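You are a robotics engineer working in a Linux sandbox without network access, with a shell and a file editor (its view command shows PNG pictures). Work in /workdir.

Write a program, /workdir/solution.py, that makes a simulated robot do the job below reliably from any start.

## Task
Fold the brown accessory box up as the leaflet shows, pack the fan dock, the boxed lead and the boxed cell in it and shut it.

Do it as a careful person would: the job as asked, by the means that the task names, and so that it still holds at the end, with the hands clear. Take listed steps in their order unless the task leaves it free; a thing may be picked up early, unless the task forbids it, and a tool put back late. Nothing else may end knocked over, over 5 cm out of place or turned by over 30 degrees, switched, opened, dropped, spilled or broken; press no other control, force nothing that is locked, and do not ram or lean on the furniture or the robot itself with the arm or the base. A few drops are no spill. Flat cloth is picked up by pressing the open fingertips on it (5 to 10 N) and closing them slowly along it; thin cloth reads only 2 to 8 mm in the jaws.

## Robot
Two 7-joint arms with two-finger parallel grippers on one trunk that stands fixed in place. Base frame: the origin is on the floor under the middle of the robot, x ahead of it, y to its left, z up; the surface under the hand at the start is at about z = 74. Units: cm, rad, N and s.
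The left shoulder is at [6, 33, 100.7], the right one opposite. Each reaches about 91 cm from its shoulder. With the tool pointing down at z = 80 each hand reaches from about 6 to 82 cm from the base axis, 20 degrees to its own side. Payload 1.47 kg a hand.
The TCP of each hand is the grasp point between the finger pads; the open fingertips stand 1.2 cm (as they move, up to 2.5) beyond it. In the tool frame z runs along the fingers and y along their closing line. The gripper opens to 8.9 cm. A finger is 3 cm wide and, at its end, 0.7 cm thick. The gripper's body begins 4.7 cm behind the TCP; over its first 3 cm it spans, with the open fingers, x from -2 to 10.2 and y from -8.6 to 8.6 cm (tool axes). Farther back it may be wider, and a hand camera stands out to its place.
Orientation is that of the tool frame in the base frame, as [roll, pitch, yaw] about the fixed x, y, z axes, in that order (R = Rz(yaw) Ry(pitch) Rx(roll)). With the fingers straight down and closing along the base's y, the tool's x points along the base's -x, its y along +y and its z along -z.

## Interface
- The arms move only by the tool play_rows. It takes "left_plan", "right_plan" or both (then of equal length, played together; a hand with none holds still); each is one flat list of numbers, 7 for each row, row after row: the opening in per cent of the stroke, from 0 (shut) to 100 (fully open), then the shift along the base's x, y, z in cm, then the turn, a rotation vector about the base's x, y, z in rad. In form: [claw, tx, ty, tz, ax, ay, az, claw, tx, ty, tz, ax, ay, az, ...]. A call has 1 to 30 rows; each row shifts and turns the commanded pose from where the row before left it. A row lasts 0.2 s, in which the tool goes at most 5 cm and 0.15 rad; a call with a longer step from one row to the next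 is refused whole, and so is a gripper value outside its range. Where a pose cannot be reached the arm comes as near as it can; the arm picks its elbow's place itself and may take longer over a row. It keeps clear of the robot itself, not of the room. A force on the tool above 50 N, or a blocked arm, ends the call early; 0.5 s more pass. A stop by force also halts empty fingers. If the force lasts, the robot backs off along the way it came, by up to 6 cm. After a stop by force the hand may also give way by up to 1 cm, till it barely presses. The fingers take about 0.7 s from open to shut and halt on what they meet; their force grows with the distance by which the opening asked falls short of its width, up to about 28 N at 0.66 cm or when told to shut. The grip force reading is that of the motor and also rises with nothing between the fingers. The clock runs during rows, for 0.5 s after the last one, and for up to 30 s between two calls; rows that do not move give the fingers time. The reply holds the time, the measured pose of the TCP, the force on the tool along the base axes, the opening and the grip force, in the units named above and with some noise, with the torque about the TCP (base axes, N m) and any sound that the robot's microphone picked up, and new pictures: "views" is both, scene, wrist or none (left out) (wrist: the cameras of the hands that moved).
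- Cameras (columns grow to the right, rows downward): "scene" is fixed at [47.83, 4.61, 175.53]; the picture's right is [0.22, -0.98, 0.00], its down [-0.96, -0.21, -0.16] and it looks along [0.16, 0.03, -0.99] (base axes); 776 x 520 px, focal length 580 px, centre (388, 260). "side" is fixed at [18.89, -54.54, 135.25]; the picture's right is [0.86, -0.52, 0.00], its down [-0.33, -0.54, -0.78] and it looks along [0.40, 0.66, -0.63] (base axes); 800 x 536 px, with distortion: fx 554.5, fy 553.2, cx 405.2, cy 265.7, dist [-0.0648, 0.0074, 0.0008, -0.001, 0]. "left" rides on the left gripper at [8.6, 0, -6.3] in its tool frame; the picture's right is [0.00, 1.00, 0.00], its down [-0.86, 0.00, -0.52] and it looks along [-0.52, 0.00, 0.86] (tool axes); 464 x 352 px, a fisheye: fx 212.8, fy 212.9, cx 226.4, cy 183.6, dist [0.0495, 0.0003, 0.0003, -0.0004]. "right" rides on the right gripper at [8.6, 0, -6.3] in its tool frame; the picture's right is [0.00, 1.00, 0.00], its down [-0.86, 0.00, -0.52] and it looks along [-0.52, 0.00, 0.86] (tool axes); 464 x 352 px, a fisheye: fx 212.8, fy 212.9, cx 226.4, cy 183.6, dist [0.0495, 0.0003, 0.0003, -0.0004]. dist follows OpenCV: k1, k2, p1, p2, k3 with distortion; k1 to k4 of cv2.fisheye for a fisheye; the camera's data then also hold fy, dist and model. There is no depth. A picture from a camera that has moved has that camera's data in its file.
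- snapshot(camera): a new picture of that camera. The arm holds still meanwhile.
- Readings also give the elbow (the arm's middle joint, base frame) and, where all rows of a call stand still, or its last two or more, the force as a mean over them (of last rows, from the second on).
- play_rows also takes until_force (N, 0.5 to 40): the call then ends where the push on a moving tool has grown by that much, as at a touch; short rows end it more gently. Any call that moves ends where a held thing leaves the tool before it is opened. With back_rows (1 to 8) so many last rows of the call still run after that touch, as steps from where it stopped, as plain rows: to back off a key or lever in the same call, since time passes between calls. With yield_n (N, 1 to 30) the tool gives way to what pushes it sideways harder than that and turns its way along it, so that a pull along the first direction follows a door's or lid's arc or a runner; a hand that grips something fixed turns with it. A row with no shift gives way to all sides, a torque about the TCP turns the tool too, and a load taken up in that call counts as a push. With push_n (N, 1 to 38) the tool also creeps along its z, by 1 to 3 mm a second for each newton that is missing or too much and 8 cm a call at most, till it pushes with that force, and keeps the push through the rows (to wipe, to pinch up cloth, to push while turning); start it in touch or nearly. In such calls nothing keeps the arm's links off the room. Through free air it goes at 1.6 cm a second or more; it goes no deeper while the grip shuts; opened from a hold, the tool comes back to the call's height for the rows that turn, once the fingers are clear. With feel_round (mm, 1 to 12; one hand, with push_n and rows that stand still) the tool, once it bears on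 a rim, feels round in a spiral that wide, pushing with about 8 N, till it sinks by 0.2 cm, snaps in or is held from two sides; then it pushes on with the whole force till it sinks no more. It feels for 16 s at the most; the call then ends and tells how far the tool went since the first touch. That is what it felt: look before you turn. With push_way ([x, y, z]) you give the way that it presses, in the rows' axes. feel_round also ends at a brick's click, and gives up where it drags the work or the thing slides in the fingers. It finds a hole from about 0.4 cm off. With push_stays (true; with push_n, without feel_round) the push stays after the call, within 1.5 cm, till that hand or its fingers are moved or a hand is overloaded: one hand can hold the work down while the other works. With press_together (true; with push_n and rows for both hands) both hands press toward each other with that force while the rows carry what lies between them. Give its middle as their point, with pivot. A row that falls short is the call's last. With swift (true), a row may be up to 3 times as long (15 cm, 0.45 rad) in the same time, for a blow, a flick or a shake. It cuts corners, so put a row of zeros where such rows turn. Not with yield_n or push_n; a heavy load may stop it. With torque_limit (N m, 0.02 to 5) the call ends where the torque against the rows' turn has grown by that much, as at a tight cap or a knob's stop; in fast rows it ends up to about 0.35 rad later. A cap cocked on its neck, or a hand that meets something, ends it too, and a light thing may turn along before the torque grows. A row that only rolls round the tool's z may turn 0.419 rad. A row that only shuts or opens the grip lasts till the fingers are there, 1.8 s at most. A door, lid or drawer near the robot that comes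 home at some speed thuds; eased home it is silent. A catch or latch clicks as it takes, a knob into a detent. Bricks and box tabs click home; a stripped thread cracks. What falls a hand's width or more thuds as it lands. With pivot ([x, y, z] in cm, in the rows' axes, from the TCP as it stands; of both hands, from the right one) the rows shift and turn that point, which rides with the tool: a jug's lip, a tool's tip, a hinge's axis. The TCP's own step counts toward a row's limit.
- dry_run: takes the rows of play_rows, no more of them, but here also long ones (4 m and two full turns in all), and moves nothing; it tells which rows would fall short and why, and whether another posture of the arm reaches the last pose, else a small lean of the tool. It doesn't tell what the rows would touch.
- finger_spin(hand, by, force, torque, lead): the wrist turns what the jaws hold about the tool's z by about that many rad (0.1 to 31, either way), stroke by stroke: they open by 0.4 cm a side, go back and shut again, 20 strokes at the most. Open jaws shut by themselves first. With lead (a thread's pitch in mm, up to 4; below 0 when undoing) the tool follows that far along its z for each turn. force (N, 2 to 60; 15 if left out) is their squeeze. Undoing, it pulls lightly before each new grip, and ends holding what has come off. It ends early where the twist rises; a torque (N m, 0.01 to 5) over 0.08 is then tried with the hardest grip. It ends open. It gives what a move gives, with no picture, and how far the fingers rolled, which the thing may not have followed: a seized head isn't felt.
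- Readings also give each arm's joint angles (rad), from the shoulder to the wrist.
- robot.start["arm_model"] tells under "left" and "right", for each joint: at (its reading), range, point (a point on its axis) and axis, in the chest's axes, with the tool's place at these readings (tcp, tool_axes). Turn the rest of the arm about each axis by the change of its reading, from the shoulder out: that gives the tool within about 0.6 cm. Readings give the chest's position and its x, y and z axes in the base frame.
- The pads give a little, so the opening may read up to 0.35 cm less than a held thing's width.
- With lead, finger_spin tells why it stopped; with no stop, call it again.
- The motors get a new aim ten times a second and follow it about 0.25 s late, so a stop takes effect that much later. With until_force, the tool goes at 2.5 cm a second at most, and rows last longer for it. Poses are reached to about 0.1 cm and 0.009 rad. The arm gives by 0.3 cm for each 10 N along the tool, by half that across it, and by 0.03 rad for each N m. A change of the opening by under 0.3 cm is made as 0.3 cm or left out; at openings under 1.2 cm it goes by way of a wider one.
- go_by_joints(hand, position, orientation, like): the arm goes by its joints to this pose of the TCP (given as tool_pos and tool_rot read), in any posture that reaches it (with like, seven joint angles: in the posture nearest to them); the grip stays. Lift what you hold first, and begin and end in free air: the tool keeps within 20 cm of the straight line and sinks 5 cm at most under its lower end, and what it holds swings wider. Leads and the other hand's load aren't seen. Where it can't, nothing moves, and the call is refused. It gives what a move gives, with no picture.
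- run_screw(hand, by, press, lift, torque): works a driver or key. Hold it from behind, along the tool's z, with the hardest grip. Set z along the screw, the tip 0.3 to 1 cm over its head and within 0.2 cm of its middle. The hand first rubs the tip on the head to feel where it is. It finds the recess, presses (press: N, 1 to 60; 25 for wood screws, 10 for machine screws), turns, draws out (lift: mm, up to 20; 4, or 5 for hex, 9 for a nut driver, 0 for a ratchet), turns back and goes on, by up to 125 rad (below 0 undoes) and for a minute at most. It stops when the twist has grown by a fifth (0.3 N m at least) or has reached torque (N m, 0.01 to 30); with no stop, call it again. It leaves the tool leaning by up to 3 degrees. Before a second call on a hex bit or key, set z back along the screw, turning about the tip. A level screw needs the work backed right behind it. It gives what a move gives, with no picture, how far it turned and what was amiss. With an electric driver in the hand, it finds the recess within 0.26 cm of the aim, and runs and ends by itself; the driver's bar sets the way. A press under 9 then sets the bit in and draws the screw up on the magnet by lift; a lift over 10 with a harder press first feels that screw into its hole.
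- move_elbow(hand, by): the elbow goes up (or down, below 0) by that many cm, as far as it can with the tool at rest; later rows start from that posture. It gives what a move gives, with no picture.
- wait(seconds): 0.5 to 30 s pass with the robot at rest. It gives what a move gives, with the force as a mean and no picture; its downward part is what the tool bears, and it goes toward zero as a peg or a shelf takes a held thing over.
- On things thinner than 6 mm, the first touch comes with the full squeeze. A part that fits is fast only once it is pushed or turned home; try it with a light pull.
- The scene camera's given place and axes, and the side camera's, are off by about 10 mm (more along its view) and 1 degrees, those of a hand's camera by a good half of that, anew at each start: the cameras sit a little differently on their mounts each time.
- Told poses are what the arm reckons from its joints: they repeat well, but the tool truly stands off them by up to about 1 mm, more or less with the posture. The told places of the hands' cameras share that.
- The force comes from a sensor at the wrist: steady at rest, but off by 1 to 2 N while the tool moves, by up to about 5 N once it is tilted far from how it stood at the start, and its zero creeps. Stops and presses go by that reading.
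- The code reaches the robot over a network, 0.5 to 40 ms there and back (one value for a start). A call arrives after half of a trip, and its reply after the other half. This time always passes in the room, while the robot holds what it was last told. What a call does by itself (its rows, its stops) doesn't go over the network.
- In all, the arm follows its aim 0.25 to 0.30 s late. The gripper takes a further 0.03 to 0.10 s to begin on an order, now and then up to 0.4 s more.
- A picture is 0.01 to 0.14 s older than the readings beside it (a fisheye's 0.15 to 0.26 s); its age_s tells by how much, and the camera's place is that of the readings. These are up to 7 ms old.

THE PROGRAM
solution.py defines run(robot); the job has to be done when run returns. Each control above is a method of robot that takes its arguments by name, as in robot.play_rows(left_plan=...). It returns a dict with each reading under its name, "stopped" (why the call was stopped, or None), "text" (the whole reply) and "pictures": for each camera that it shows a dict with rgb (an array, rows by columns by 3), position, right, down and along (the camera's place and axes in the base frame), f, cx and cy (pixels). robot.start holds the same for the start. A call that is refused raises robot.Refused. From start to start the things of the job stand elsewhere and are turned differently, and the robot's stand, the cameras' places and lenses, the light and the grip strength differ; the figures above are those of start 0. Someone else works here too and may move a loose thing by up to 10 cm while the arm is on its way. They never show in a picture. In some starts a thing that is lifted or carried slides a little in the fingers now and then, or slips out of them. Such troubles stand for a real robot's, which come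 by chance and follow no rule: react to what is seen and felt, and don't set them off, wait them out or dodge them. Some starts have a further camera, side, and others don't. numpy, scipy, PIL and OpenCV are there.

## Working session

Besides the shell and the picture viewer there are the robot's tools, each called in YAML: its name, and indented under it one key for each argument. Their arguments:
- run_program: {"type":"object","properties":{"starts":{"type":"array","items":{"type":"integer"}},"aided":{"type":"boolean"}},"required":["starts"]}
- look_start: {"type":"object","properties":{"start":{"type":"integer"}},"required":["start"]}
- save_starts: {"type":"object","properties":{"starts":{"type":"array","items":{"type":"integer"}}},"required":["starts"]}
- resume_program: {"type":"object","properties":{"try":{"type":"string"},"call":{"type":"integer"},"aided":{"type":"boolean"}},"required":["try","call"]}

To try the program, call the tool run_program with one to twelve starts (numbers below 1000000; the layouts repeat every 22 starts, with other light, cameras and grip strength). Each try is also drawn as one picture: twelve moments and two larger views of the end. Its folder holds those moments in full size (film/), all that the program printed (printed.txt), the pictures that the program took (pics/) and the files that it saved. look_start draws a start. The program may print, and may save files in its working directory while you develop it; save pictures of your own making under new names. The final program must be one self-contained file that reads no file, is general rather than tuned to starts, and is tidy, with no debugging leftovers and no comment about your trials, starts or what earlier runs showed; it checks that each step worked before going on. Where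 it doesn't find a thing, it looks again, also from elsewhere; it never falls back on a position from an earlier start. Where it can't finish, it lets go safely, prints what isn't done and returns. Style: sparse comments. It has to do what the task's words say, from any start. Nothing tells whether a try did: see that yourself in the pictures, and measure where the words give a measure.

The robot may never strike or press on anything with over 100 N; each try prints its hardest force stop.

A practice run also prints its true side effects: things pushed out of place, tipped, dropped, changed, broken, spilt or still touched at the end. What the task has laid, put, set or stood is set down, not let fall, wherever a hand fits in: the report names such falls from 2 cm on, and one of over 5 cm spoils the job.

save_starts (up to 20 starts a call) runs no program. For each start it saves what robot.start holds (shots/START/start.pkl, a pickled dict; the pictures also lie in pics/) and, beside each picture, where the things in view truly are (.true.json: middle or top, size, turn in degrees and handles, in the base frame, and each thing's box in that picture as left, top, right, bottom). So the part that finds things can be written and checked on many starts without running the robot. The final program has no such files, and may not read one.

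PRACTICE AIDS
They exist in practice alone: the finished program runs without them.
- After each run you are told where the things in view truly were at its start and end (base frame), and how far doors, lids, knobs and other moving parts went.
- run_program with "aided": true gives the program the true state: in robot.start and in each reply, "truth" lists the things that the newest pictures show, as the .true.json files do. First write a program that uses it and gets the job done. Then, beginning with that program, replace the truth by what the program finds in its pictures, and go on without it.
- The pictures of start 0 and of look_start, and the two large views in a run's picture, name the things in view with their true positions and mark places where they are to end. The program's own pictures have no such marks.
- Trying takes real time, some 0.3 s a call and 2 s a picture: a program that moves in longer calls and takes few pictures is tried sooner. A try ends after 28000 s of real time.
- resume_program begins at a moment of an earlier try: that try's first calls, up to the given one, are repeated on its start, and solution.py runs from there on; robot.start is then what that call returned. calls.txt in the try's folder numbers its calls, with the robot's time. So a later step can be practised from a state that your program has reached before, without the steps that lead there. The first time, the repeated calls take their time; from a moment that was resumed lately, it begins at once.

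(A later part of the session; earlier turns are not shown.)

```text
truly, parts that move: brown accessory box right back ear turns from 90 (shut) to 0 (open) degrees: 0 at the start, -3.7 to 156.2 on the way, 90.9 at the end; brown accessory box back wall turns from 90 (shut) to 0 (open) degrees: -0 at the start, -0.2 to 90.6 on the way, 87.6 at the end; brown accessory box right lid wing turns from 90 (shut) to 0 (open) degrees: 0 at the start, 0 to 164 on the way, 97 at the end; brown accessory box lid turns from 90 (shut) to 0 (open) degrees: 0 at the start, -0.7 to 92.6 on the way, 92.5 at the end; brown accessory box inner wall turns from 90 (shut) to 0 (open) degrees: -0 at the start, -2.5 to 109.4 on the way, 98.1 at the end; brown accessory box right side turns from 90 (shut) to 0 (open) degrees: 0 at the start, 0 to 136.3 on the way, 90 at the end; brown accessory box wall top turns from 90 (shut) to 0 (open) degrees: -0 at the start, -0 to 129.9 on the way, 81 at the end; brown accessory box lid flap turns from 90 (shut) to 0 (open) degrees: 0 at the start, 0 to 140.7 on the way, 87.2 at the end
Could not shut the box: the lid catches on something
The box is folded, packed and shut.

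start 328: the program ran to its end; ended at 961 s after 594 calls; force stops 0; side effects: none; picture: runs/106_start328/film.png
truly, at the start (base frame, cm): brown accessory box middle [67.4, 7.9, 74.1], turned 143.0 degrees; fan dock middle [71.7, 33.6, 75.0], turned -106.0 degrees; brown accessory box inside top [67.3, 7.8, 74.3], turned 143.0 degrees; boxed lead middle [54.5, 26.5, 74.9], turned -167.0 degrees; boxed cell middle [70.8, -36.9, 75.0], turned -158.0 degrees; brown accessory box lid middle [54.8, -8.6, 74.1], turned to 0.0 degrees (shut 90.0, open 0.0); brown accessory box lid flap middle [49.0, -16.3, 74.1], turned to 0.0 degrees (shut 90.0, open 0.0); brown accessory box right lid wing middle [45.8, -2.2, 74.1], turned to 0.0 degrees (shut 90.0, open 0.0); brown accessory box left lid wing middle [63.5, -15.6, 74.1], turned to 0.0 degrees (shut 90.0, open 0.0); brown accessory box back wall middle [60.9, -0.6, 74.1], turned to -0.0 degrees (shut 90.0, open 0.0); brown accessory box right back ear middle [51.3, 6.8, 74.1], turned to 0.0 degrees (shut 90.0, open 0.0); brown accessory box left back ear middle [70.6, -7.8, 74.1], turned to 0.0 degrees (shut 90.0, open 0.0); brown accessory box right side middle [57.7, 15.2, 74.1], turned to 0.0 degrees (shut 90.0, open 0.0); brown accessory box left side middle [77.0, 0.6, 74.1], turned to 0.0 degrees (shut 90.0, open 0.0); brown accessory box front wall middle [73.8, 16.4, 74.1], turned to -0.0 degrees (shut 90.0, open 0.0); brown accessory box right front ear middle [64.2, 23.8, 74.1], turned to -0.0 degrees (shut 90.0, open 0.0)
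truly, at the end (base frame, cm): brown accessory box middle [56.2, 5.9, 74.1], turned -179.0 degrees; fan dock middle [60.9, 5.9, 75.3], turned -89.0 degrees; brown accessory box inside top [56.2, 5.7, 74.3], turned -179.0 degrees; boxed lead middle [52.8, 8.2, 75.2], turned -179.0 degrees; boxed cell middle [53.1, 2.6, 75.3], turned -179.0 degrees; brown accessory box right front ear middle [49.4, 13.6, 76.6], turned to 89.6 degrees (shut 90.0, open 0.0); brown accessory box wall top middle [56.1, 13.7, 79.1], turned to 81.3 degrees (shut 90.0, open 0.0); brown accessory box front wall middle [56.1, 14.0, 76.6], turned to 89.5 degrees (shut 90.0, open 0.0); brown accessory box inner wall middle [56.1, 13.3, 76.7], turned to 97.7 degrees (shut 90.0, open 0.0); brown accessory box lid flap middle [56.1, 12.9, 76.9], turned to 86.6 degrees (shut 90.0, open 0.0); brown accessory box left front ear middle [62.9, 13.8, 76.6], turned to 89.6 degrees (shut 90.0, open 0.0); brown accessory box right side middle [46.5, 5.7, 76.6], turned to 89.5 degrees (shut 90.0, open 0.0); brown accessory box right lid wing middle [47.2, 5.3, 77.1], turned to 96.7 degrees (shut 90.0, open 0.0); brown accessory box lid middle [56.2, 5.2, 79.0], turned to 93.1 degrees (shut 90.0, open 0.0); brown accessory box right back ear middle [49.4, -2.1, 76.6], turned to 89.8 degrees (shut 90.0, open 0.0); brown accessory box back wall middle [56.3, -2.4, 76.6], turned to 87.5 degrees (shut 90.0, open 0.0)
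truly, parts that move: brown accessory box lid turns from 90 (shut) to 0 (open) degrees: 0 at the start, -0.4 to 93.1 on the way, 93.1 at the end; brown accessory box lid flap turns from 90 (shut) to 0 (open) degrees: 0 at the start, 0 to 137.5 on the way, 86.6 at the end; brown accessory box right lid wing turns from 90 (shut) to 0 (open) degrees: 0 at the start, -1.2 to 162.9 on the way, 96.7 at the end; brown accessory box left lid wing turns from 90 (shut) to 0 (open) degrees: 0 at the start, 0 to 161.5 on the way, 95.7 at the end; brown accessory box back wall turns from 90 (shut) to 0 (open) degrees: -0 at the start, -0.2 to 90.6 on the way, 87.5 at the end; brown accessory box right back ear turns from 90 (shut) to 0 (open) degrees: 0 at the start, -4 to 156.3 on the way, 89.8 at the end; brown accessory box left back ear turns from 90 (shut) to 0 (open) degrees: 0 at the start, -1.4 to 157.4 on the way, 89.9 at the end; brown accessory box right side turns from 90 (shut) to 0 (open) degrees: 0 at the start, 0 to 136.5 on the way, 89.5 at the end
The box is folded, packed and shut.

start 329: the program ran to its end; ended at 1009 s after 619 calls; force stops 0; side effects: none; picture: runs/106_start329/film.png
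truly, at the start (base frame, cm): brown accessory box middle [56.7, 4.8, 74.1], turned -165.0 degrees; fan dock middle [74.8, 25.1, 75.0], turned 23.0 degrees; brown accessory box inside top [56.7, 4.7, 74.3], turned -165.0 degrees; boxed lead middle [45.9, 28.7, 74.9], turned 27.0 degrees; boxed cell middle [57.7, -34.4, 75.0], turned 177.0 degrees; brown accessory box right front ear middle [42.2, 12.1, 74.1], turned to -0.0 degrees (shut 90.0, open 0.0); brown accessory box inner wall middle [52.5, 20.5, 74.1], turned to -0.0 degrees (shut 90.0, open 0.0); brown accessory box wall top middle [53.2, 17.8, 74.1], turned to -0.0 degrees (shut 90.0, open 0.0); brown accessory box front wall middle [53.9, 15.1, 74.1], turned to -0.0 degrees (shut 90.0, open 0.0); brown accessory box right back ear middle [47.7, -8.5, 74.1], turned to 0.0 degrees (shut 90.0, open 0.0); brown accessory box right side middle [44.9, 1.8, 74.1], turned to 0.0 degrees (shut 90.0, open 0.0); brown accessory box right lid wing middle [51.3, -18.3, 74.1], turned to 0.0 degrees (shut 90.0, open 0.0); brown accessory box left front ear middle [65.6, 18.3, 74.1], turned to -0.0 degrees (shut 90.0, open 0.0); brown accessory box back wall middle [59.4, -5.4, 74.1], turned to -0.0 degrees (shut 90.0, open 0.0); brown accessory box lid middle [61.9, -15.2, 74.1], turned to 0.0 degrees (shut 90.0, open 0.0); brown accessory box left side middle [68.4, 7.9, 74.1], turned to 0.0 degrees (shut 90.0, open 0.0)
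truly, at the end (base frame, cm): brown accessory box middle [53.4, 5.8, 74.1], turned -179.0 degrees; fan dock middle [58.0, 5.7, 75.3], turned 0.0 degrees; brown accessory box inside top [53.4, 5.7, 74.3], turned -179.0 degrees; boxed cell middle [49.8, 2.5, 75.3], turned 1.0 degrees; brown accessory box right front ear middle [46.6, 13.6, 76.6], turned to 89.6 degrees (shut 90.0, open 0.0); brown accessory box wall top middle [53.3, 13.7, 79.1], turned to 80.9 degrees (shut 90.0, open 0.0); brown accessory box front wall middle [53.3, 14.0, 76.6], turned to 89.5 degrees (shut 90.0, open 0.0); brown accessory box inner wall middle [53.3, 13.3, 76.7], turned to 98.2 degrees (shut 90.0, open 0.0); brown accessory box lid flap middle [53.3, 12.9, 76.9], turned to 86.8 degrees (shut 90.0, open 0.0); brown accessory box right side middle [43.7, 5.7, 76.6], turned to 89.5 degrees (shut 90.0, open 0.0); brown accessory box right lid wing middle [44.5, 5.3, 77.1], turned to 98.1 degrees (shut 90.0, open 0.0); brown accessory box lid middle [53.4, 5.1, 79.0], turned to 92.9 degrees (shut 90.0, open 0.0); brown accessory box back wall middle [53.5, -2.4, 76.6], turned to 87.6 degrees (shut 90.0, open 0.0); brown accessory box left lid wing middle [62.4, 5.6, 77.1], turned to 97.9 degrees (shut 90.0, open 0.0); brown accessory box left side middle [63.1, 6.0, 76.6], turned to 89.6 degrees (shut 90.0, open 0.0); brown accessory box left back ear middle [60.4, -1.9, 76.6], turned to 90.3 degrees (shut 90.0, open 0.0)
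truly, parts that move: brown accessory box right front ear turns from 90 (shut) to 0 (open) degrees: -0 at the start, -5.8 to 135.2 on the way, 89.6 at the end; brown accessory box inner wall turns from 90 (shut) to 0 (open) degrees: -0 at the start, -2.2 to 109.5 on the way, 98.2 at the end; brown accessory box wall top turns from 90 (shut) to 0 (open) degrees: -0 at the start, -0 to 127.6 on the way, 80.9 at the end; brown accessory box front wall turns from 90 (shut) to 0 (open) degrees: -0 at the start, -0 to 90.6 on the way, 89.5 at the end; brown accessory box right back ear turns from 90 (shut) to 0 (open) degrees: 0 at the start, -5.8 to 155.4 on the way, 90.2 at the end; brown accessory box right side turns from 90 (shut) to 0 (open) degrees: 0 at the start, 0 to 137.4 on the way, 89.5 at the end; brown accessory box right lid wing turns from 90 (shut) to 0 (open) degrees: 0 at the start, 0 to 165.2 on the way, 98.1 at the end; brown accessory box left front ear turns from 90 (shut) to 0 (open) degrees: -0 at the start, -2.1 to 136.4 on the way, 89.6 at the end
The box is folded, packed and shut.

start 330: the program ran to its end; ended at 995 s after 622 calls; force stops 0; side effects: none; picture: runs/106_start330/film.png
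truly, at the start (base frame, cm): brown accessory box middle [61.3, 2.9, 74.1], turned 160.0 degrees; fan dock middle [53.6, 26.0, 75.0], turned 75.0 degrees; brown accessory box inside top [61.3, 2.7, 74.3], turned 160.0 degrees; boxed lead middle [52.9, 37.5, 74.9], turned 53.0 degrees; boxed cell middle [82.5, -5.2, 75.0], turned -88.0 degrees; brown accessory box right front ear middle [53.7, 17.1, 74.1], turned to -0.0 degrees (shut 90.0, open 0.0); brown accessory box right lid wing middle [43.7, -13.0, 74.1], turned to 0.0 degrees (shut 90.0, open 0.0); brown accessory box right back ear middle [46.3, -2.9, 74.1], turned to 0.0 degrees (shut 90.0, open 0.0); brown accessory box right side middle [50.0, 7.1, 74.1], turned to 0.0 degrees (shut 90.0, open 0.0); brown accessory box lid middle [54.2, -16.6, 74.1], turned to 0.0 degrees (shut 90.0, open 0.0); brown accessory box back wall middle [57.7, -7.1, 74.1], turned to -0.0 degrees (shut 90.0, open 0.0); brown accessory box lid flap middle [50.8, -25.6, 74.1], turned to 0.0 degrees (shut 90.0, open 0.0); brown accessory box front wall middle [65.0, 12.8, 74.1], turned to -0.0 degrees (shut 90.0, open 0.0); brown accessory box wall top middle [66.0, 15.5, 74.1], turned to -0.0 degrees (shut 90.0, open 0.0); brown accessory box inner wall middle [66.9, 18.0, 74.1], turned to -0.0 degrees (shut 90.0, open 0.0); brown accessory box left lid wing middle [64.4, -20.7, 74.1], turned to 0.0 degrees (shut 90.0, open 0.0)
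truly, at the end (base frame, cm): brown accessory box middle [53.6, 5.9, 74.1], turned -179.0 degrees; fan dock middle [58.5, 5.9, 75.3], turned 90.0 degrees; brown accessory box inside top [53.6, 5.7, 74.3], turned -179.0 degrees; boxed lead middle [50.5, 8.1, 75.2], turned 0.0 degrees; boxed cell middle [50.7, 2.6, 75.3], turned 180.0 degrees; brown accessory box right front ear middle [46.8, 13.6, 76.6], turned to 89.6 degrees (shut 90.0, open 0.0); brown accessory box wall top middle [53.5, 13.7, 79.1], turned to 81.9 degrees (shut 90.0, open 0.0); brown accessory box front wall middle [53.5, 14.1, 76.6], turned to 89.5 degrees (shut 90.0, open 0.0); brown accessory box inner wall middle [53.5, 13.4, 76.7], turned to 97.2 degrees (shut 90.0, open 0.0); brown accessory box lid flap middle [53.5, 12.9, 76.9], turned to 86.9 degrees (shut 90.0, open 0.0); brown accessory box left front ear middle [60.3, 13.8, 76.6], turned to 89.6 degrees (shut 90.0, open 0.0); brown accessory box right side middle [44.0, 5.8, 76.6], turned to 89.5 degrees (shut 90.0, open 0.0); brown accessory box lid middle [53.6, 5.2, 79.0], turned to 92.8 degrees (shut 90.0, open 0.0); brown accessory box back wall middle [53.7, -2.4, 76.6], turned to 87.5 degrees (shut 90.0, open 0.0); brown accessory box left lid wing middle [62.6, 5.6, 77.1], turned to 97.6 degrees (shut 90.0, open 0.0); brown accessory box left side middle [63.3, 6.0, 76.6], turned to 89.6 degrees (shut 90.0, open 0.0)
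truly, parts that move: brown accessory box right front ear turns from 90 (shut) to 0 (open) degrees: -0 at the start, -4.4 to 135.3 on the way, 89.6 at the end; brown accessory box right lid wing turns from 90 (shut) to 0 (open) degrees: 0 at the start, 0 to 163 on the way, 96.8 at the end; brown accessory box right back ear turns from 90 (shut) to 0 (open) degrees: 0 at the start, -4.4 to 156.9 on the way, 90.1 at the end; brown accessory box right side turns from 90 (shut) to 0 (open) degrees: 0 at the start, 0 to 136.7 on the way, 89.5 at the end; brown accessory box lid turns from 90 (shut) to 0 (open) degrees: 0 at the start, -0.8 to 92.8 on the way, 92.8 at the end; brown accessory box back wall turns from 90 (shut) to 0 (open) degrees: -0 at the start, -0.2 to 90.6 on the way, 87.5 at the end; brown accessory box lid flap turns from 90 (shut) to 0 (open) degrees: 0 at the start, -0.1 to 142.6 on the way, 86.9 at the end; brown accessory box front wall turns from 90 (shut) to 0 (open) degrees: -0 at the start, -0 to 90.9 on the way, 89.5 at the end
The box is folded, packed and shut.

start 331: the program ran to its end; ended at 1000 s after 606 calls; force stops 0; side effects: none; picture: runs/106_start331/film.png
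truly, at the start (base frame, cm): brown accessory box middle [60.5, -5.6, 74.1], turned -158.0 degrees; fan dock middle [46.0, 15.4, 75.0], turned -124.0 degrees; brown accessory box inside top [60.5, -5.7, 74.3], turned -158.0 degrees; boxed lead middle [61.3, 26.1, 74.9], turned 45.0 degrees; boxed cell middle [53.5, -57.9, 75.0], turned -13.0 degrees; brown accessory box right back ear middle [53.3, -20.0, 74.1], turned to 0.0 degrees (shut 90.0, open 0.0); brown accessory box right lid wing middle [58.2, -29.3, 74.1], turned to 0.0 degrees (shut 90.0, open 0.0); brown accessory box right side middle [49.3, -10.2, 74.1], turned to 0.0 degrees (shut 90.0, open 0.0); brown accessory box lid middle [68.4, -24.8, 74.1], turned to 0.0 degrees (shut 90.0, open 0.0); brown accessory box back wall middle [64.5, -15.4, 74.1], turned to -0.0 degrees (shut 90.0, open 0.0); brown accessory box inner wall middle [54.3, 9.3, 74.1], turned to -0.0 degrees (shut 90.0, open 0.0); brown accessory box wall top middle [55.4, 6.8, 74.1], turned to -0.0 degrees (shut 90.0, open 0.0); brown accessory box right front ear middle [45.2, -0.3, 74.1], turned to -0.0 degrees (shut 90.0, open 0.0); brown accessory box lid flap middle [72.0, -33.7, 74.1], turned to 0.0 degrees (shut 90.0, open 0.0); brown accessory box front wall middle [56.4, 4.2, 74.1], turned to -0.0 degrees (shut 90.0, open 0.0); brown accessory box left lid wing middle [78.7, -20.8, 74.1], turned to 0.0 degrees (shut 90.0, open 0.0)
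truly, at the end (base frame, cm): brown accessory box middle [54.5, 6.1, 74.1], turned -180.0 degrees; fan dock middle [59.4, 6.0, 75.3], turned -90.0 degrees; brown accessory box inside top [54.5, 5.9, 74.3], turned -180.0 degrees; boxed lead middle [51.5, 8.4, 75.2], turned 0.0 degrees; boxed cell middle [51.3, 2.9, 75.3], turned 180.0 degrees; brown accessory box right front ear middle [47.8, 13.9, 76.6], turned to 89.6 degrees (shut 90.0, open 0.0); brown accessory box wall top middle [54.5, 13.9, 79.1], turned to 81.8 degrees (shut 90.0, open 0.0); brown accessory box front wall middle [54.5, 14.3, 76.6], turned to 89.5 degrees (shut 90.0, open 0.0); brown accessory box inner wall middle [54.5, 13.6, 76.7], turned to 97.3 degrees (shut 90.0, open 0.0); brown accessory box lid flap middle [54.5, 13.1, 76.8], turned to 86.6 degrees (shut 90.0, open 0.0); brown accessory box left front ear middle [61.2, 14.0, 76.6], turned to 89.6 degrees (shut 90.0, open 0.0); brown accessory box right side middle [44.8, 6.1, 76.6], turned to 89.6 degrees (shut 90.0, open 0.0); brown accessory box right lid wing middle [45.6, 5.7, 77.1], turned to 97.4 degrees (shut 90.0, open 0.0); brown accessory box lid middle [54.5, 5.4, 78.9], turned to 93.1 degrees (shut 90.0, open 0.0); brown accessory box right back ear middle [47.6, -1.7, 76.6], turned to 90.8 degrees (shut 90.0, open 0.0); brown accessory box back wall middle [54.5, -2.2, 76.6], turned to 87.6 degrees (shut 90.0, open 0.0)
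truly, parts that move: brown accessory box right back ear turns from 90 (shut) to 0 (open) degrees: 0 at the start, -4.4 to 159.7 on the way, 90.8 at the end; brown accessory box right lid wing turns from 90 (shut) to 0 (open) degrees: 0 at the start, 0 to 164.1 on the way, 97.4 at the end; brown accessory box right side turns from 90 (shut) to 0 (open) degrees: 0 at the start, 0 to 136.6 on the way, 89.6 at the end; brown accessory box lid turns from 90 (shut) to 0 (open) degrees: 0 at the start, -0.8 to 93.1 on the way, 93.1 at the end; brown accessory box back wall turns from 90 (shut) to 0 (open) degrees: -0 at the start, -0.2 to 90.6 on the way, 87.6 at the end; brown accessory box inner wall turns from 90 (shut) to 0 (open) degrees: -0 at the start, -1 to 107.2 on the way, 97.3 at the end; brown accessory box wall top turns from 90 (shut) to 0 (open) degrees: -0 at the start, -0 to 127.4 on the way, 81.8 at the end; brown accessory box right front ear turns from 90 (shut) to 0 (open) degrees: -0 at the start, -4.4 to 136.6 on the way, 89.6 at the end
The box is folded, packed and shut.

start 332: the program ran to its end; ended at 1003 s after 616 calls; force stops 0; side effects: none; picture: runs/106_start332/film.png
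truly, at the start (base frame, cm): brown accessory box middle [57.3, 18.5, 74.1], turned 177.0 degrees; fan dock middle [77.6, 35.4, 75.0], turned 60.0 degrees; brown accessory box inside top [57.3, 18.3, 74.3], turned 177.0 degrees; boxed lead middle [45.1, 39.1, 74.9], turned -141.0 degrees; boxed cell middle [48.6, -23.4, 75.0], turned 56.0 degrees; brown accessory box right lid wing middle [45.3, -2.0, 74.1], turned to 0.0 degrees (shut 90.0, open 0.0); brown accessory box lid middle [56.4, -2.2, 74.1], turned to 0.0 degrees (shut 90.0, open 0.0); brown accessory box lid flap middle [56.0, -11.8, 74.1], turned to 0.0 degrees (shut 90.0, open 0.0); brown accessory box right back ear middle [44.8, 8.5, 74.1], turned to 0.0 degrees (shut 90.0, open 0.0); brown accessory box back wall middle [56.9, 7.9, 74.1], turned to -0.0 degrees (shut 90.0, open 0.0); brown accessory box left lid wing middle [67.5, -3.0, 74.1], turned to 0.0 degrees (shut 90.0, open 0.0); brown accessory box right side middle [45.2, 19.0, 74.1], turned to 0.0 degrees (shut 90.0, open 0.0); brown accessory box right front ear middle [45.7, 29.8, 74.1], turned to -0.0 degrees (shut 90.0, open 0.0); brown accessory box left back ear middle [69.0, 7.4, 74.1], turned to 0.0 degrees (shut 90.0, open 0.0); brown accessory box inner wall middle [58.1, 34.6, 74.1], turned to -0.0 degrees (shut 90.0, open 0.0); brown accessory box wall top middle [57.9, 31.9, 74.1], turned to -0.0 degrees (shut 90.0, open 0.0)
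truly, at the end (base frame, cm): brown accessory box middle [54.0, 5.9, 74.1], turned -179.0 degrees; fan dock middle [58.5, 5.9, 75.3], turned 90.0 degrees; brown accessory box inside top [54.0, 5.7, 74.3], turned -179.0 degrees; boxed lead middle [50.6, 8.0, 75.2], turned -179.0 degrees; brown accessory box right front ear middle [47.1, 13.7, 76.6], turned to 89.6 degrees (shut 90.0, open 0.0); brown accessory box wall top middle [53.9, 13.7, 79.1], turned to 82.1 degrees (shut 90.0, open 0.0); brown accessory box front wall middle [53.9, 14.1, 76.6], turned to 89.5 degrees (shut 90.0, open 0.0); brown accessory box inner wall middle [53.9, 13.4, 76.7], turned to 97.0 degrees (shut 90.0, open 0.0); brown accessory box lid flap middle [53.9, 12.9, 77.0], turned to 87.0 degrees (shut 90.0, open 0.0); brown accessory box left front ear middle [60.6, 13.8, 76.6], turned to 89.6 degrees (shut 90.0, open 0.0); brown accessory box right side middle [44.3, 5.8, 76.6], turned to 89.5 degrees (shut 90.0, open 0.0); brown accessory box right lid wing middle [45.0, 5.4, 77.1], turned to 96.9 degrees (shut 90.0, open 0.0); brown accessory box lid middle [54.0, 5.2, 79.0], turned to 92.7 degrees (shut 90.0, open 0.0); brown accessory box right back ear middle [47.1, -2.0, 76.6], turned to 90.3 degrees (shut 90.0, open 0.0); brown accessory box back wall middle [54.0, -2.4, 76.6], turned to 87.5 degrees (shut 90.0, open 0.0); brown accessory box left lid wing middle [63.0, 5.6, 77.1], turned to 95.9 degrees (shut 90.0, open 0.0)
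truly, parts that move: brown accessory box right lid wing turns from 90 (shut) to 0 (open) degrees: 0 at the start, 0 to 163.2 on the way, 96.9 at the end; brown accessory box lid turns from 90 (shut) to 0 (open) degrees: 0 at the start, -0.4 to 92.7 on the way, 92.7 at the end; brown accessory box lid flap turns from 90 (shut) to 0 (open) degrees: 0 at the start, -0.1 to 138.9 on the way, 87 at the end; brown accessory box right back ear turns from 90 (shut) to 0 (open) degrees: 0 at the start, -5.4 to 157.6 on the way, 90.3 at the end; brown accessory box back wall turns from 90 (shut) to 0 (open) degrees: -0 at the start, -0.2 to 90.6 on the way, 87.5 at the end; brown accessory box left lid wing turns from 90 (shut) to 0 (open) degrees: 0 at the start, 0 to 161.8 on the way, 95.9 at the end; brown accessory box right side turns from 90 (shut) to 0 (open) degrees: 0 at the start, 0 to 137.1 on the way, 89.5 at the end; brown accessory box right front ear turns from 90 (shut) to 0 (open) degrees: -0 at the start, -5.4 to 134.7 on the way, 89.6 at the end
The box is folded, packed and shut.

start 333: the program ran to its end; ended at 969 s after 600 calls; force stops 0; side effects: none; picture: runs/106_start333/film.png
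truly, at the start (base frame, cm): brown accessory box middle [51.0, 7.9, 74.1], turned -148.0 degrees; fan dock middle [39.2, 32.8, 75.0], turned -18.0 degrees; brown accessory box inside top [51.1, 7.7, 74.3], turned -148.0 degrees; boxed lead middle [67.4, 31.2, 74.9], turned 84.0 degrees; boxed cell middle [60.0, -30.1, 75.0], turned -54.0 degrees; brown accessory box inner wall middle [42.5, 21.6, 74.1], turned to -0.0 degrees (shut 90.0, open 0.0); brown accessory box wall top middle [44.0, 19.3, 74.1], turned to -0.0 degrees (shut 90.0, open 0.0); brown accessory box left front ear middle [55.7, 23.4, 74.1], turned to -0.0 degrees (shut 90.0, open 0.0); brown accessory box front wall middle [45.4, 16.9, 74.1], turned to -0.0 degrees (shut 90.0, open 0.0); brown accessory box right back ear middle [46.3, -7.5, 74.1], turned to 0.0 degrees (shut 90.0, open 0.0); brown accessory box right lid wing middle [52.7, -15.9, 74.1], turned to 0.0 degrees (shut 90.0, open 0.0); brown accessory box right side middle [40.7, 1.5, 74.1], turned to 0.0 degrees (shut 90.0, open 0.0); brown accessory box right front ear middle [35.1, 10.6, 74.1], turned to -0.0 degrees (shut 90.0, open 0.0); brown accessory box back wall middle [56.6, -1.2, 74.1], turned to -0.0 degrees (shut 90.0, open 0.0); brown accessory box left side middle [61.3, 14.2, 74.1], turned to 0.0 degrees (shut 90.0, open 0.0); brown accessory box lid middle [61.9, -9.8, 74.1], turned to 0.0 degrees (shut 90.0, open 0.0)
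truly, at the end (base frame, cm): brown accessory box middle [49.1, 5.9, 74.1], turned -179.0 degrees; brown accessory box inside top [49.1, 5.7, 74.3], turned -179.0 degrees; boxed cell middle [45.9, 2.6, 75.3], turned 0.0 degrees; brown accessory box wall top middle [49.0, 13.8, 79.1], turned to 80.8 degrees (shut 90.0, open 0.0); brown accessory box right front ear middle [42.3, 13.7, 76.6], turned to 89.6 degrees (shut 90.0, open 0.0); brown accessory box front wall middle [49.0, 14.1, 76.6], turned to 89.5 degrees (shut 90.0, open 0.0); brown accessory box inner wall middle [49.0, 13.4, 76.7], turned to 98.2 degrees (shut 90.0, open 0.0); brown accessory box lid flap middle [49.1, 12.9, 76.9], turned to 86.6 degrees (shut 90.0, open 0.0); brown accessory box lid middle [49.2, 5.2, 79.0], turned to 93.2 degrees (shut 90.0, open 0.0); brown accessory box right side middle [39.5, 5.8, 76.6], turned to 89.4 degrees (shut 90.0, open 0.0); brown accessory box right lid wing middle [40.2, 5.4, 77.1], turned to 96.8 degrees (shut 90.0, open 0.0); brown accessory box right back ear middle [42.3, -2.0, 76.6], turned to 89.4 degrees (shut 90.0, open 0.0); brown accessory box left lid wing middle [58.1, 5.6, 77.1], turned to 97.2 degrees (shut 90.0, open 0.0); brown accessory box left side middle [58.8, 6.0, 76.6], turned to 89.5 degrees (shut 90.0, open 0.0); brown accessory box back wall middle [49.2, -2.4, 76.6], turned to 87.5 degrees (shut 90.0, open 0.0)
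truly, parts that move: brown accessory box inner wall turns from 90 (shut) to 0 (open) degrees: -0 at the start, -2.7 to 109.5 on the way, 98.2 at the end; brown accessory box wall top turns from 90 (shut) to 0 (open) degrees: -0 at the start, -0 to 127.7 on the way, 80.8 at the end; brown accessory box left front ear turns from 90 (shut) to 0 (open) degrees: -0 at the start, -1.2 to 135.8 on the way, 89.6 at the end; brown accessory box front wall turns from 90 (shut) to 0 (open) degrees: -0 at the start, -0 to 91.1 on the way, 89.5 at the end; brown accessory box right back ear turns from 90 (shut) to 0 (open) degrees: 0 at the start, -2.9 to 155.1 on the way, 89.4 at the end; brown accessory box right lid wing turns from 90 (shut) to 0 (open) degrees: 0 at the start, 0 to 163.1 on the way, 96.8 at the end; brown accessory box right side turns from 90 (shut) to 0 (open) degrees: 0 at the start, 0 to 135.9 on the way, 89.4 at the end; brown accessory box right front ear turns from 90 (shut) to 0 (open) degrees: -0 at the start, -2.9 to 134.7 on the way, 89.6 at the end
The box is folded, packed and shut.

start 334: the program ran to its end; ended at 955 s after 604 calls; force stops 0; side effects: none; picture: runs/106_start334/film.png
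truly, at the start (base frame, cm): brown accessory box middle [59.5, 2.6, 74.1], turned -165.0 degrees; fan dock middle [51.1, 37.3, 75.0], turned 60.0 degrees; brown accessory box inside top [59.5, 2.5, 74.3], turned -165.0 degrees; boxed lead middle [68.2, 32.4, 74.9], turned -85.0 degrees; boxed cell middle [60.2, -41.0, 75.0], turned 83.0 degrees; brown accessory box inner wall middle [55.2, 18.2, 74.1], turned to -0.0 degrees (shut 90.0, open 0.0); brown accessory box wall top middle [55.9, 15.6, 74.1], turned to -0.0 degrees (shut 90.0, open 0.0); brown accessory box right front ear middle [45.0, 9.8, 74.1], turned to -0.0 degrees (shut 90.0, open 0.0); brown accessory box front wall middle [56.7, 12.9, 74.1], turned to -0.0 degrees (shut 90.0, open 0.0); brown accessory box right back ear middle [50.6, -10.8, 74.1], turned to 0.0 degrees (shut 90.0, open 0.0); brown accessory box right side middle [47.8, -0.6, 74.1], turned to 0.0 degrees (shut 90.0, open 0.0); brown accessory box left front ear middle [68.3, 16.2, 74.1], turned to -0.0 degrees (shut 90.0, open 0.0); brown accessory box right lid wing middle [54.4, -20.6, 74.1], turned to 0.0 degrees (shut 90.0, open 0.0); brown accessory box back wall middle [62.3, -7.6, 74.1], turned to -0.0 degrees (shut 90.0, open 0.0); brown accessory box lid middle [65.0, -17.3, 74.1], turned to 0.0 degrees (shut 90.0, open 0.0); brown accessory box left side middle [71.2, 5.9, 74.1], turned to 0.0 degrees (shut 90.0, open 0.0)
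truly, at the end (base frame, cm): brown accessory box middle [54.5, 5.9, 74.1], turned -179.0 degrees; boxed lead middle [51.2, 8.1, 75.2], turned -180.0 degrees; boxed cell middle [51.3, 2.8, 75.3], turned 0.0 degrees; brown accessory box right front ear middle [47.7, 13.7, 76.6], turned to 89.6 degrees (shut 90.0, open 0.0); brown accessory box wall top middle [54.4, 13.8, 79.1], turned to 80.8 degrees (shut 90.0, open 0.0); brown accessory box front wall middle [54.4, 14.1, 76.6], turned to 89.5 degrees (shut 90.0, open 0.0); brown accessory box inner wall middle [54.4, 13.4, 76.7], turned to 98.2 degrees (shut 90.0, open 0.0); brown accessory box lid flap middle [54.4, 13.0, 77.0], turned to 87.1 degrees (shut 90.0, open 0.0); brown accessory box left front ear middle [61.2, 13.8, 76.6], turned to 89.6 degrees (shut 90.0, open 0.0); brown accessory box right side middle [44.9, 5.8, 76.6], turned to 89.5 degrees (shut 90.0, open 0.0); brown accessory box right lid wing middle [45.6, 5.4, 77.2], turned to 97.9 degrees (shut 90.0, open 0.0); brown accessory box lid middle [54.5, 5.2, 79.0], turned to 92.6 degrees (shut 90.0, open 0.0); brown accessory box right back ear middle [47.7, -1.9, 76.6], turned to 90.5 degrees (shut 90.0, open 0.0); brown accessory box back wall middle [54.6, -2.3, 76.6], turned to 87.6 degrees (shut 90.0, open 0.0); brown accessory box left lid wing middle [63.5, 5.6, 77.1], turned to 97.3 degrees (shut 90.0, open 0.0); brown accessory box left side middle [64.2, 6.0, 76.6], turned to 89.6 degrees (shut 90.0, open 0.0)
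truly, parts that move: brown accessory box inner wall turns from 90 (shut) to 0 (open) degrees: -0 at the start, -1.1 to 103.4 on the way, 98.2 at the end; brown accessory box wall top turns from 90 (shut) to 0 (open) degrees: -0 at the start, -0 to 126.8 on the way, 80.8 at the end; brown accessory box right front ear turns from 90 (shut) to 0 (open) degrees: -0 at the start, -2.6 to 134.6 on the way, 89.6 at the end; brown accessory box front wall turns from 90 (shut) to 0 (open) degrees: -0 at the start, -0 to 90.5 on the way, 89.5 at the end; brown accessory box right back ear turns from 90 (shut) to 0 (open) degrees: 0 at the start, -2.6 to 157.2 on the way, 90.5 at the end; brown accessory box right side turns from 90 (shut) to 0 (open) degrees: 0 at the start, 0 to 135.7 on the way, 89.5 at the end; brown accessory box left front ear turns from 90 (shut) to 0 (open) degrees: -0 at the start, -4.5 to 134.2 on the way, 89.6 at the end; brown accessory box right lid wing turns from 90 (shut) to 0 (open) degrees: 0 at the start, 0 to 164.9 on the way, 97.9 at the end
The box is folded, packed and shut.
```

```bash
cd /workdir; python3 - <<'E'
import glob,cv2,numpy as np
cols=[]
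for s in range(325,335):
    d='106_start%d'%s
    fs=sorted(glob.glob('runs/%s/pics/*_scene.png'%d),key=lambda f:int(f.split('/')[-1].split('_')[0]))
    col=[]
    for f in (fs[-5 if s==327 else -3],fs[-1]):
        im=cv2.resize(cv2.imread(f)[70:470,150:630],None,fx=0.62,fy=0.62,interpolation=cv2.INTER_AREA)
        cv2.putText(im,str(s),(4,18),0,0.6,(0,255,255),2)
        col.append(im)
    cols.append(np.vstack(col))
cv2.imwrite('tmp/m.png',np.vstack([np.hstack(cols[:5]),np.hstack(cols[5:])]))
E
cmp solution.py dev/final_104.py && echo unchanged; grep -n "#" solution.py; grep -n "open(\|truth\|pickle\|imwrite\|log(\|note(" solution.py
```

```text
unchanged
225:# The blank, in cm. x runs across the box, y toward its front wall.
804:            # Beyond the table's edge it is the inner finger that touches, on the card.
1076:            # The inner wall has sprung up and stands on edge between the pads.
336:        tints, tint, grey = np.log(pixels[:, ::2] / pixels[:, 1:2]), np.zeros(2), np.median(pixels, 0)
353:        self.light = np.log(self.rgb.max(2))
604:        strange = abs(np.log((colour + 1e-3) / usual)).max(2)
```

View /workdir/tmp/m.png

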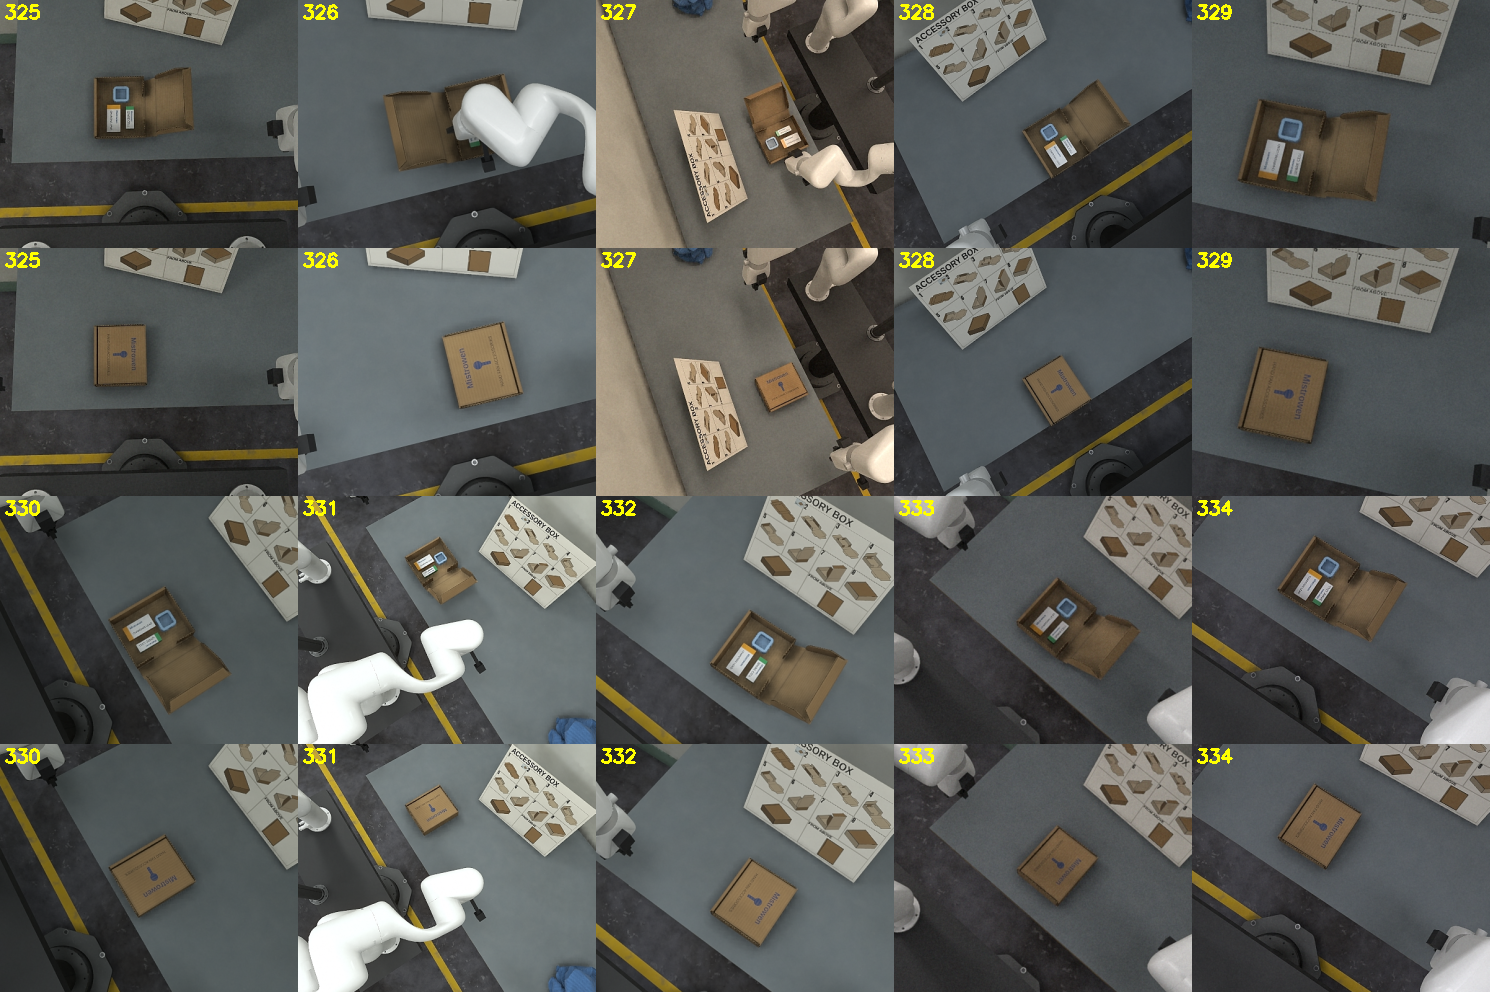

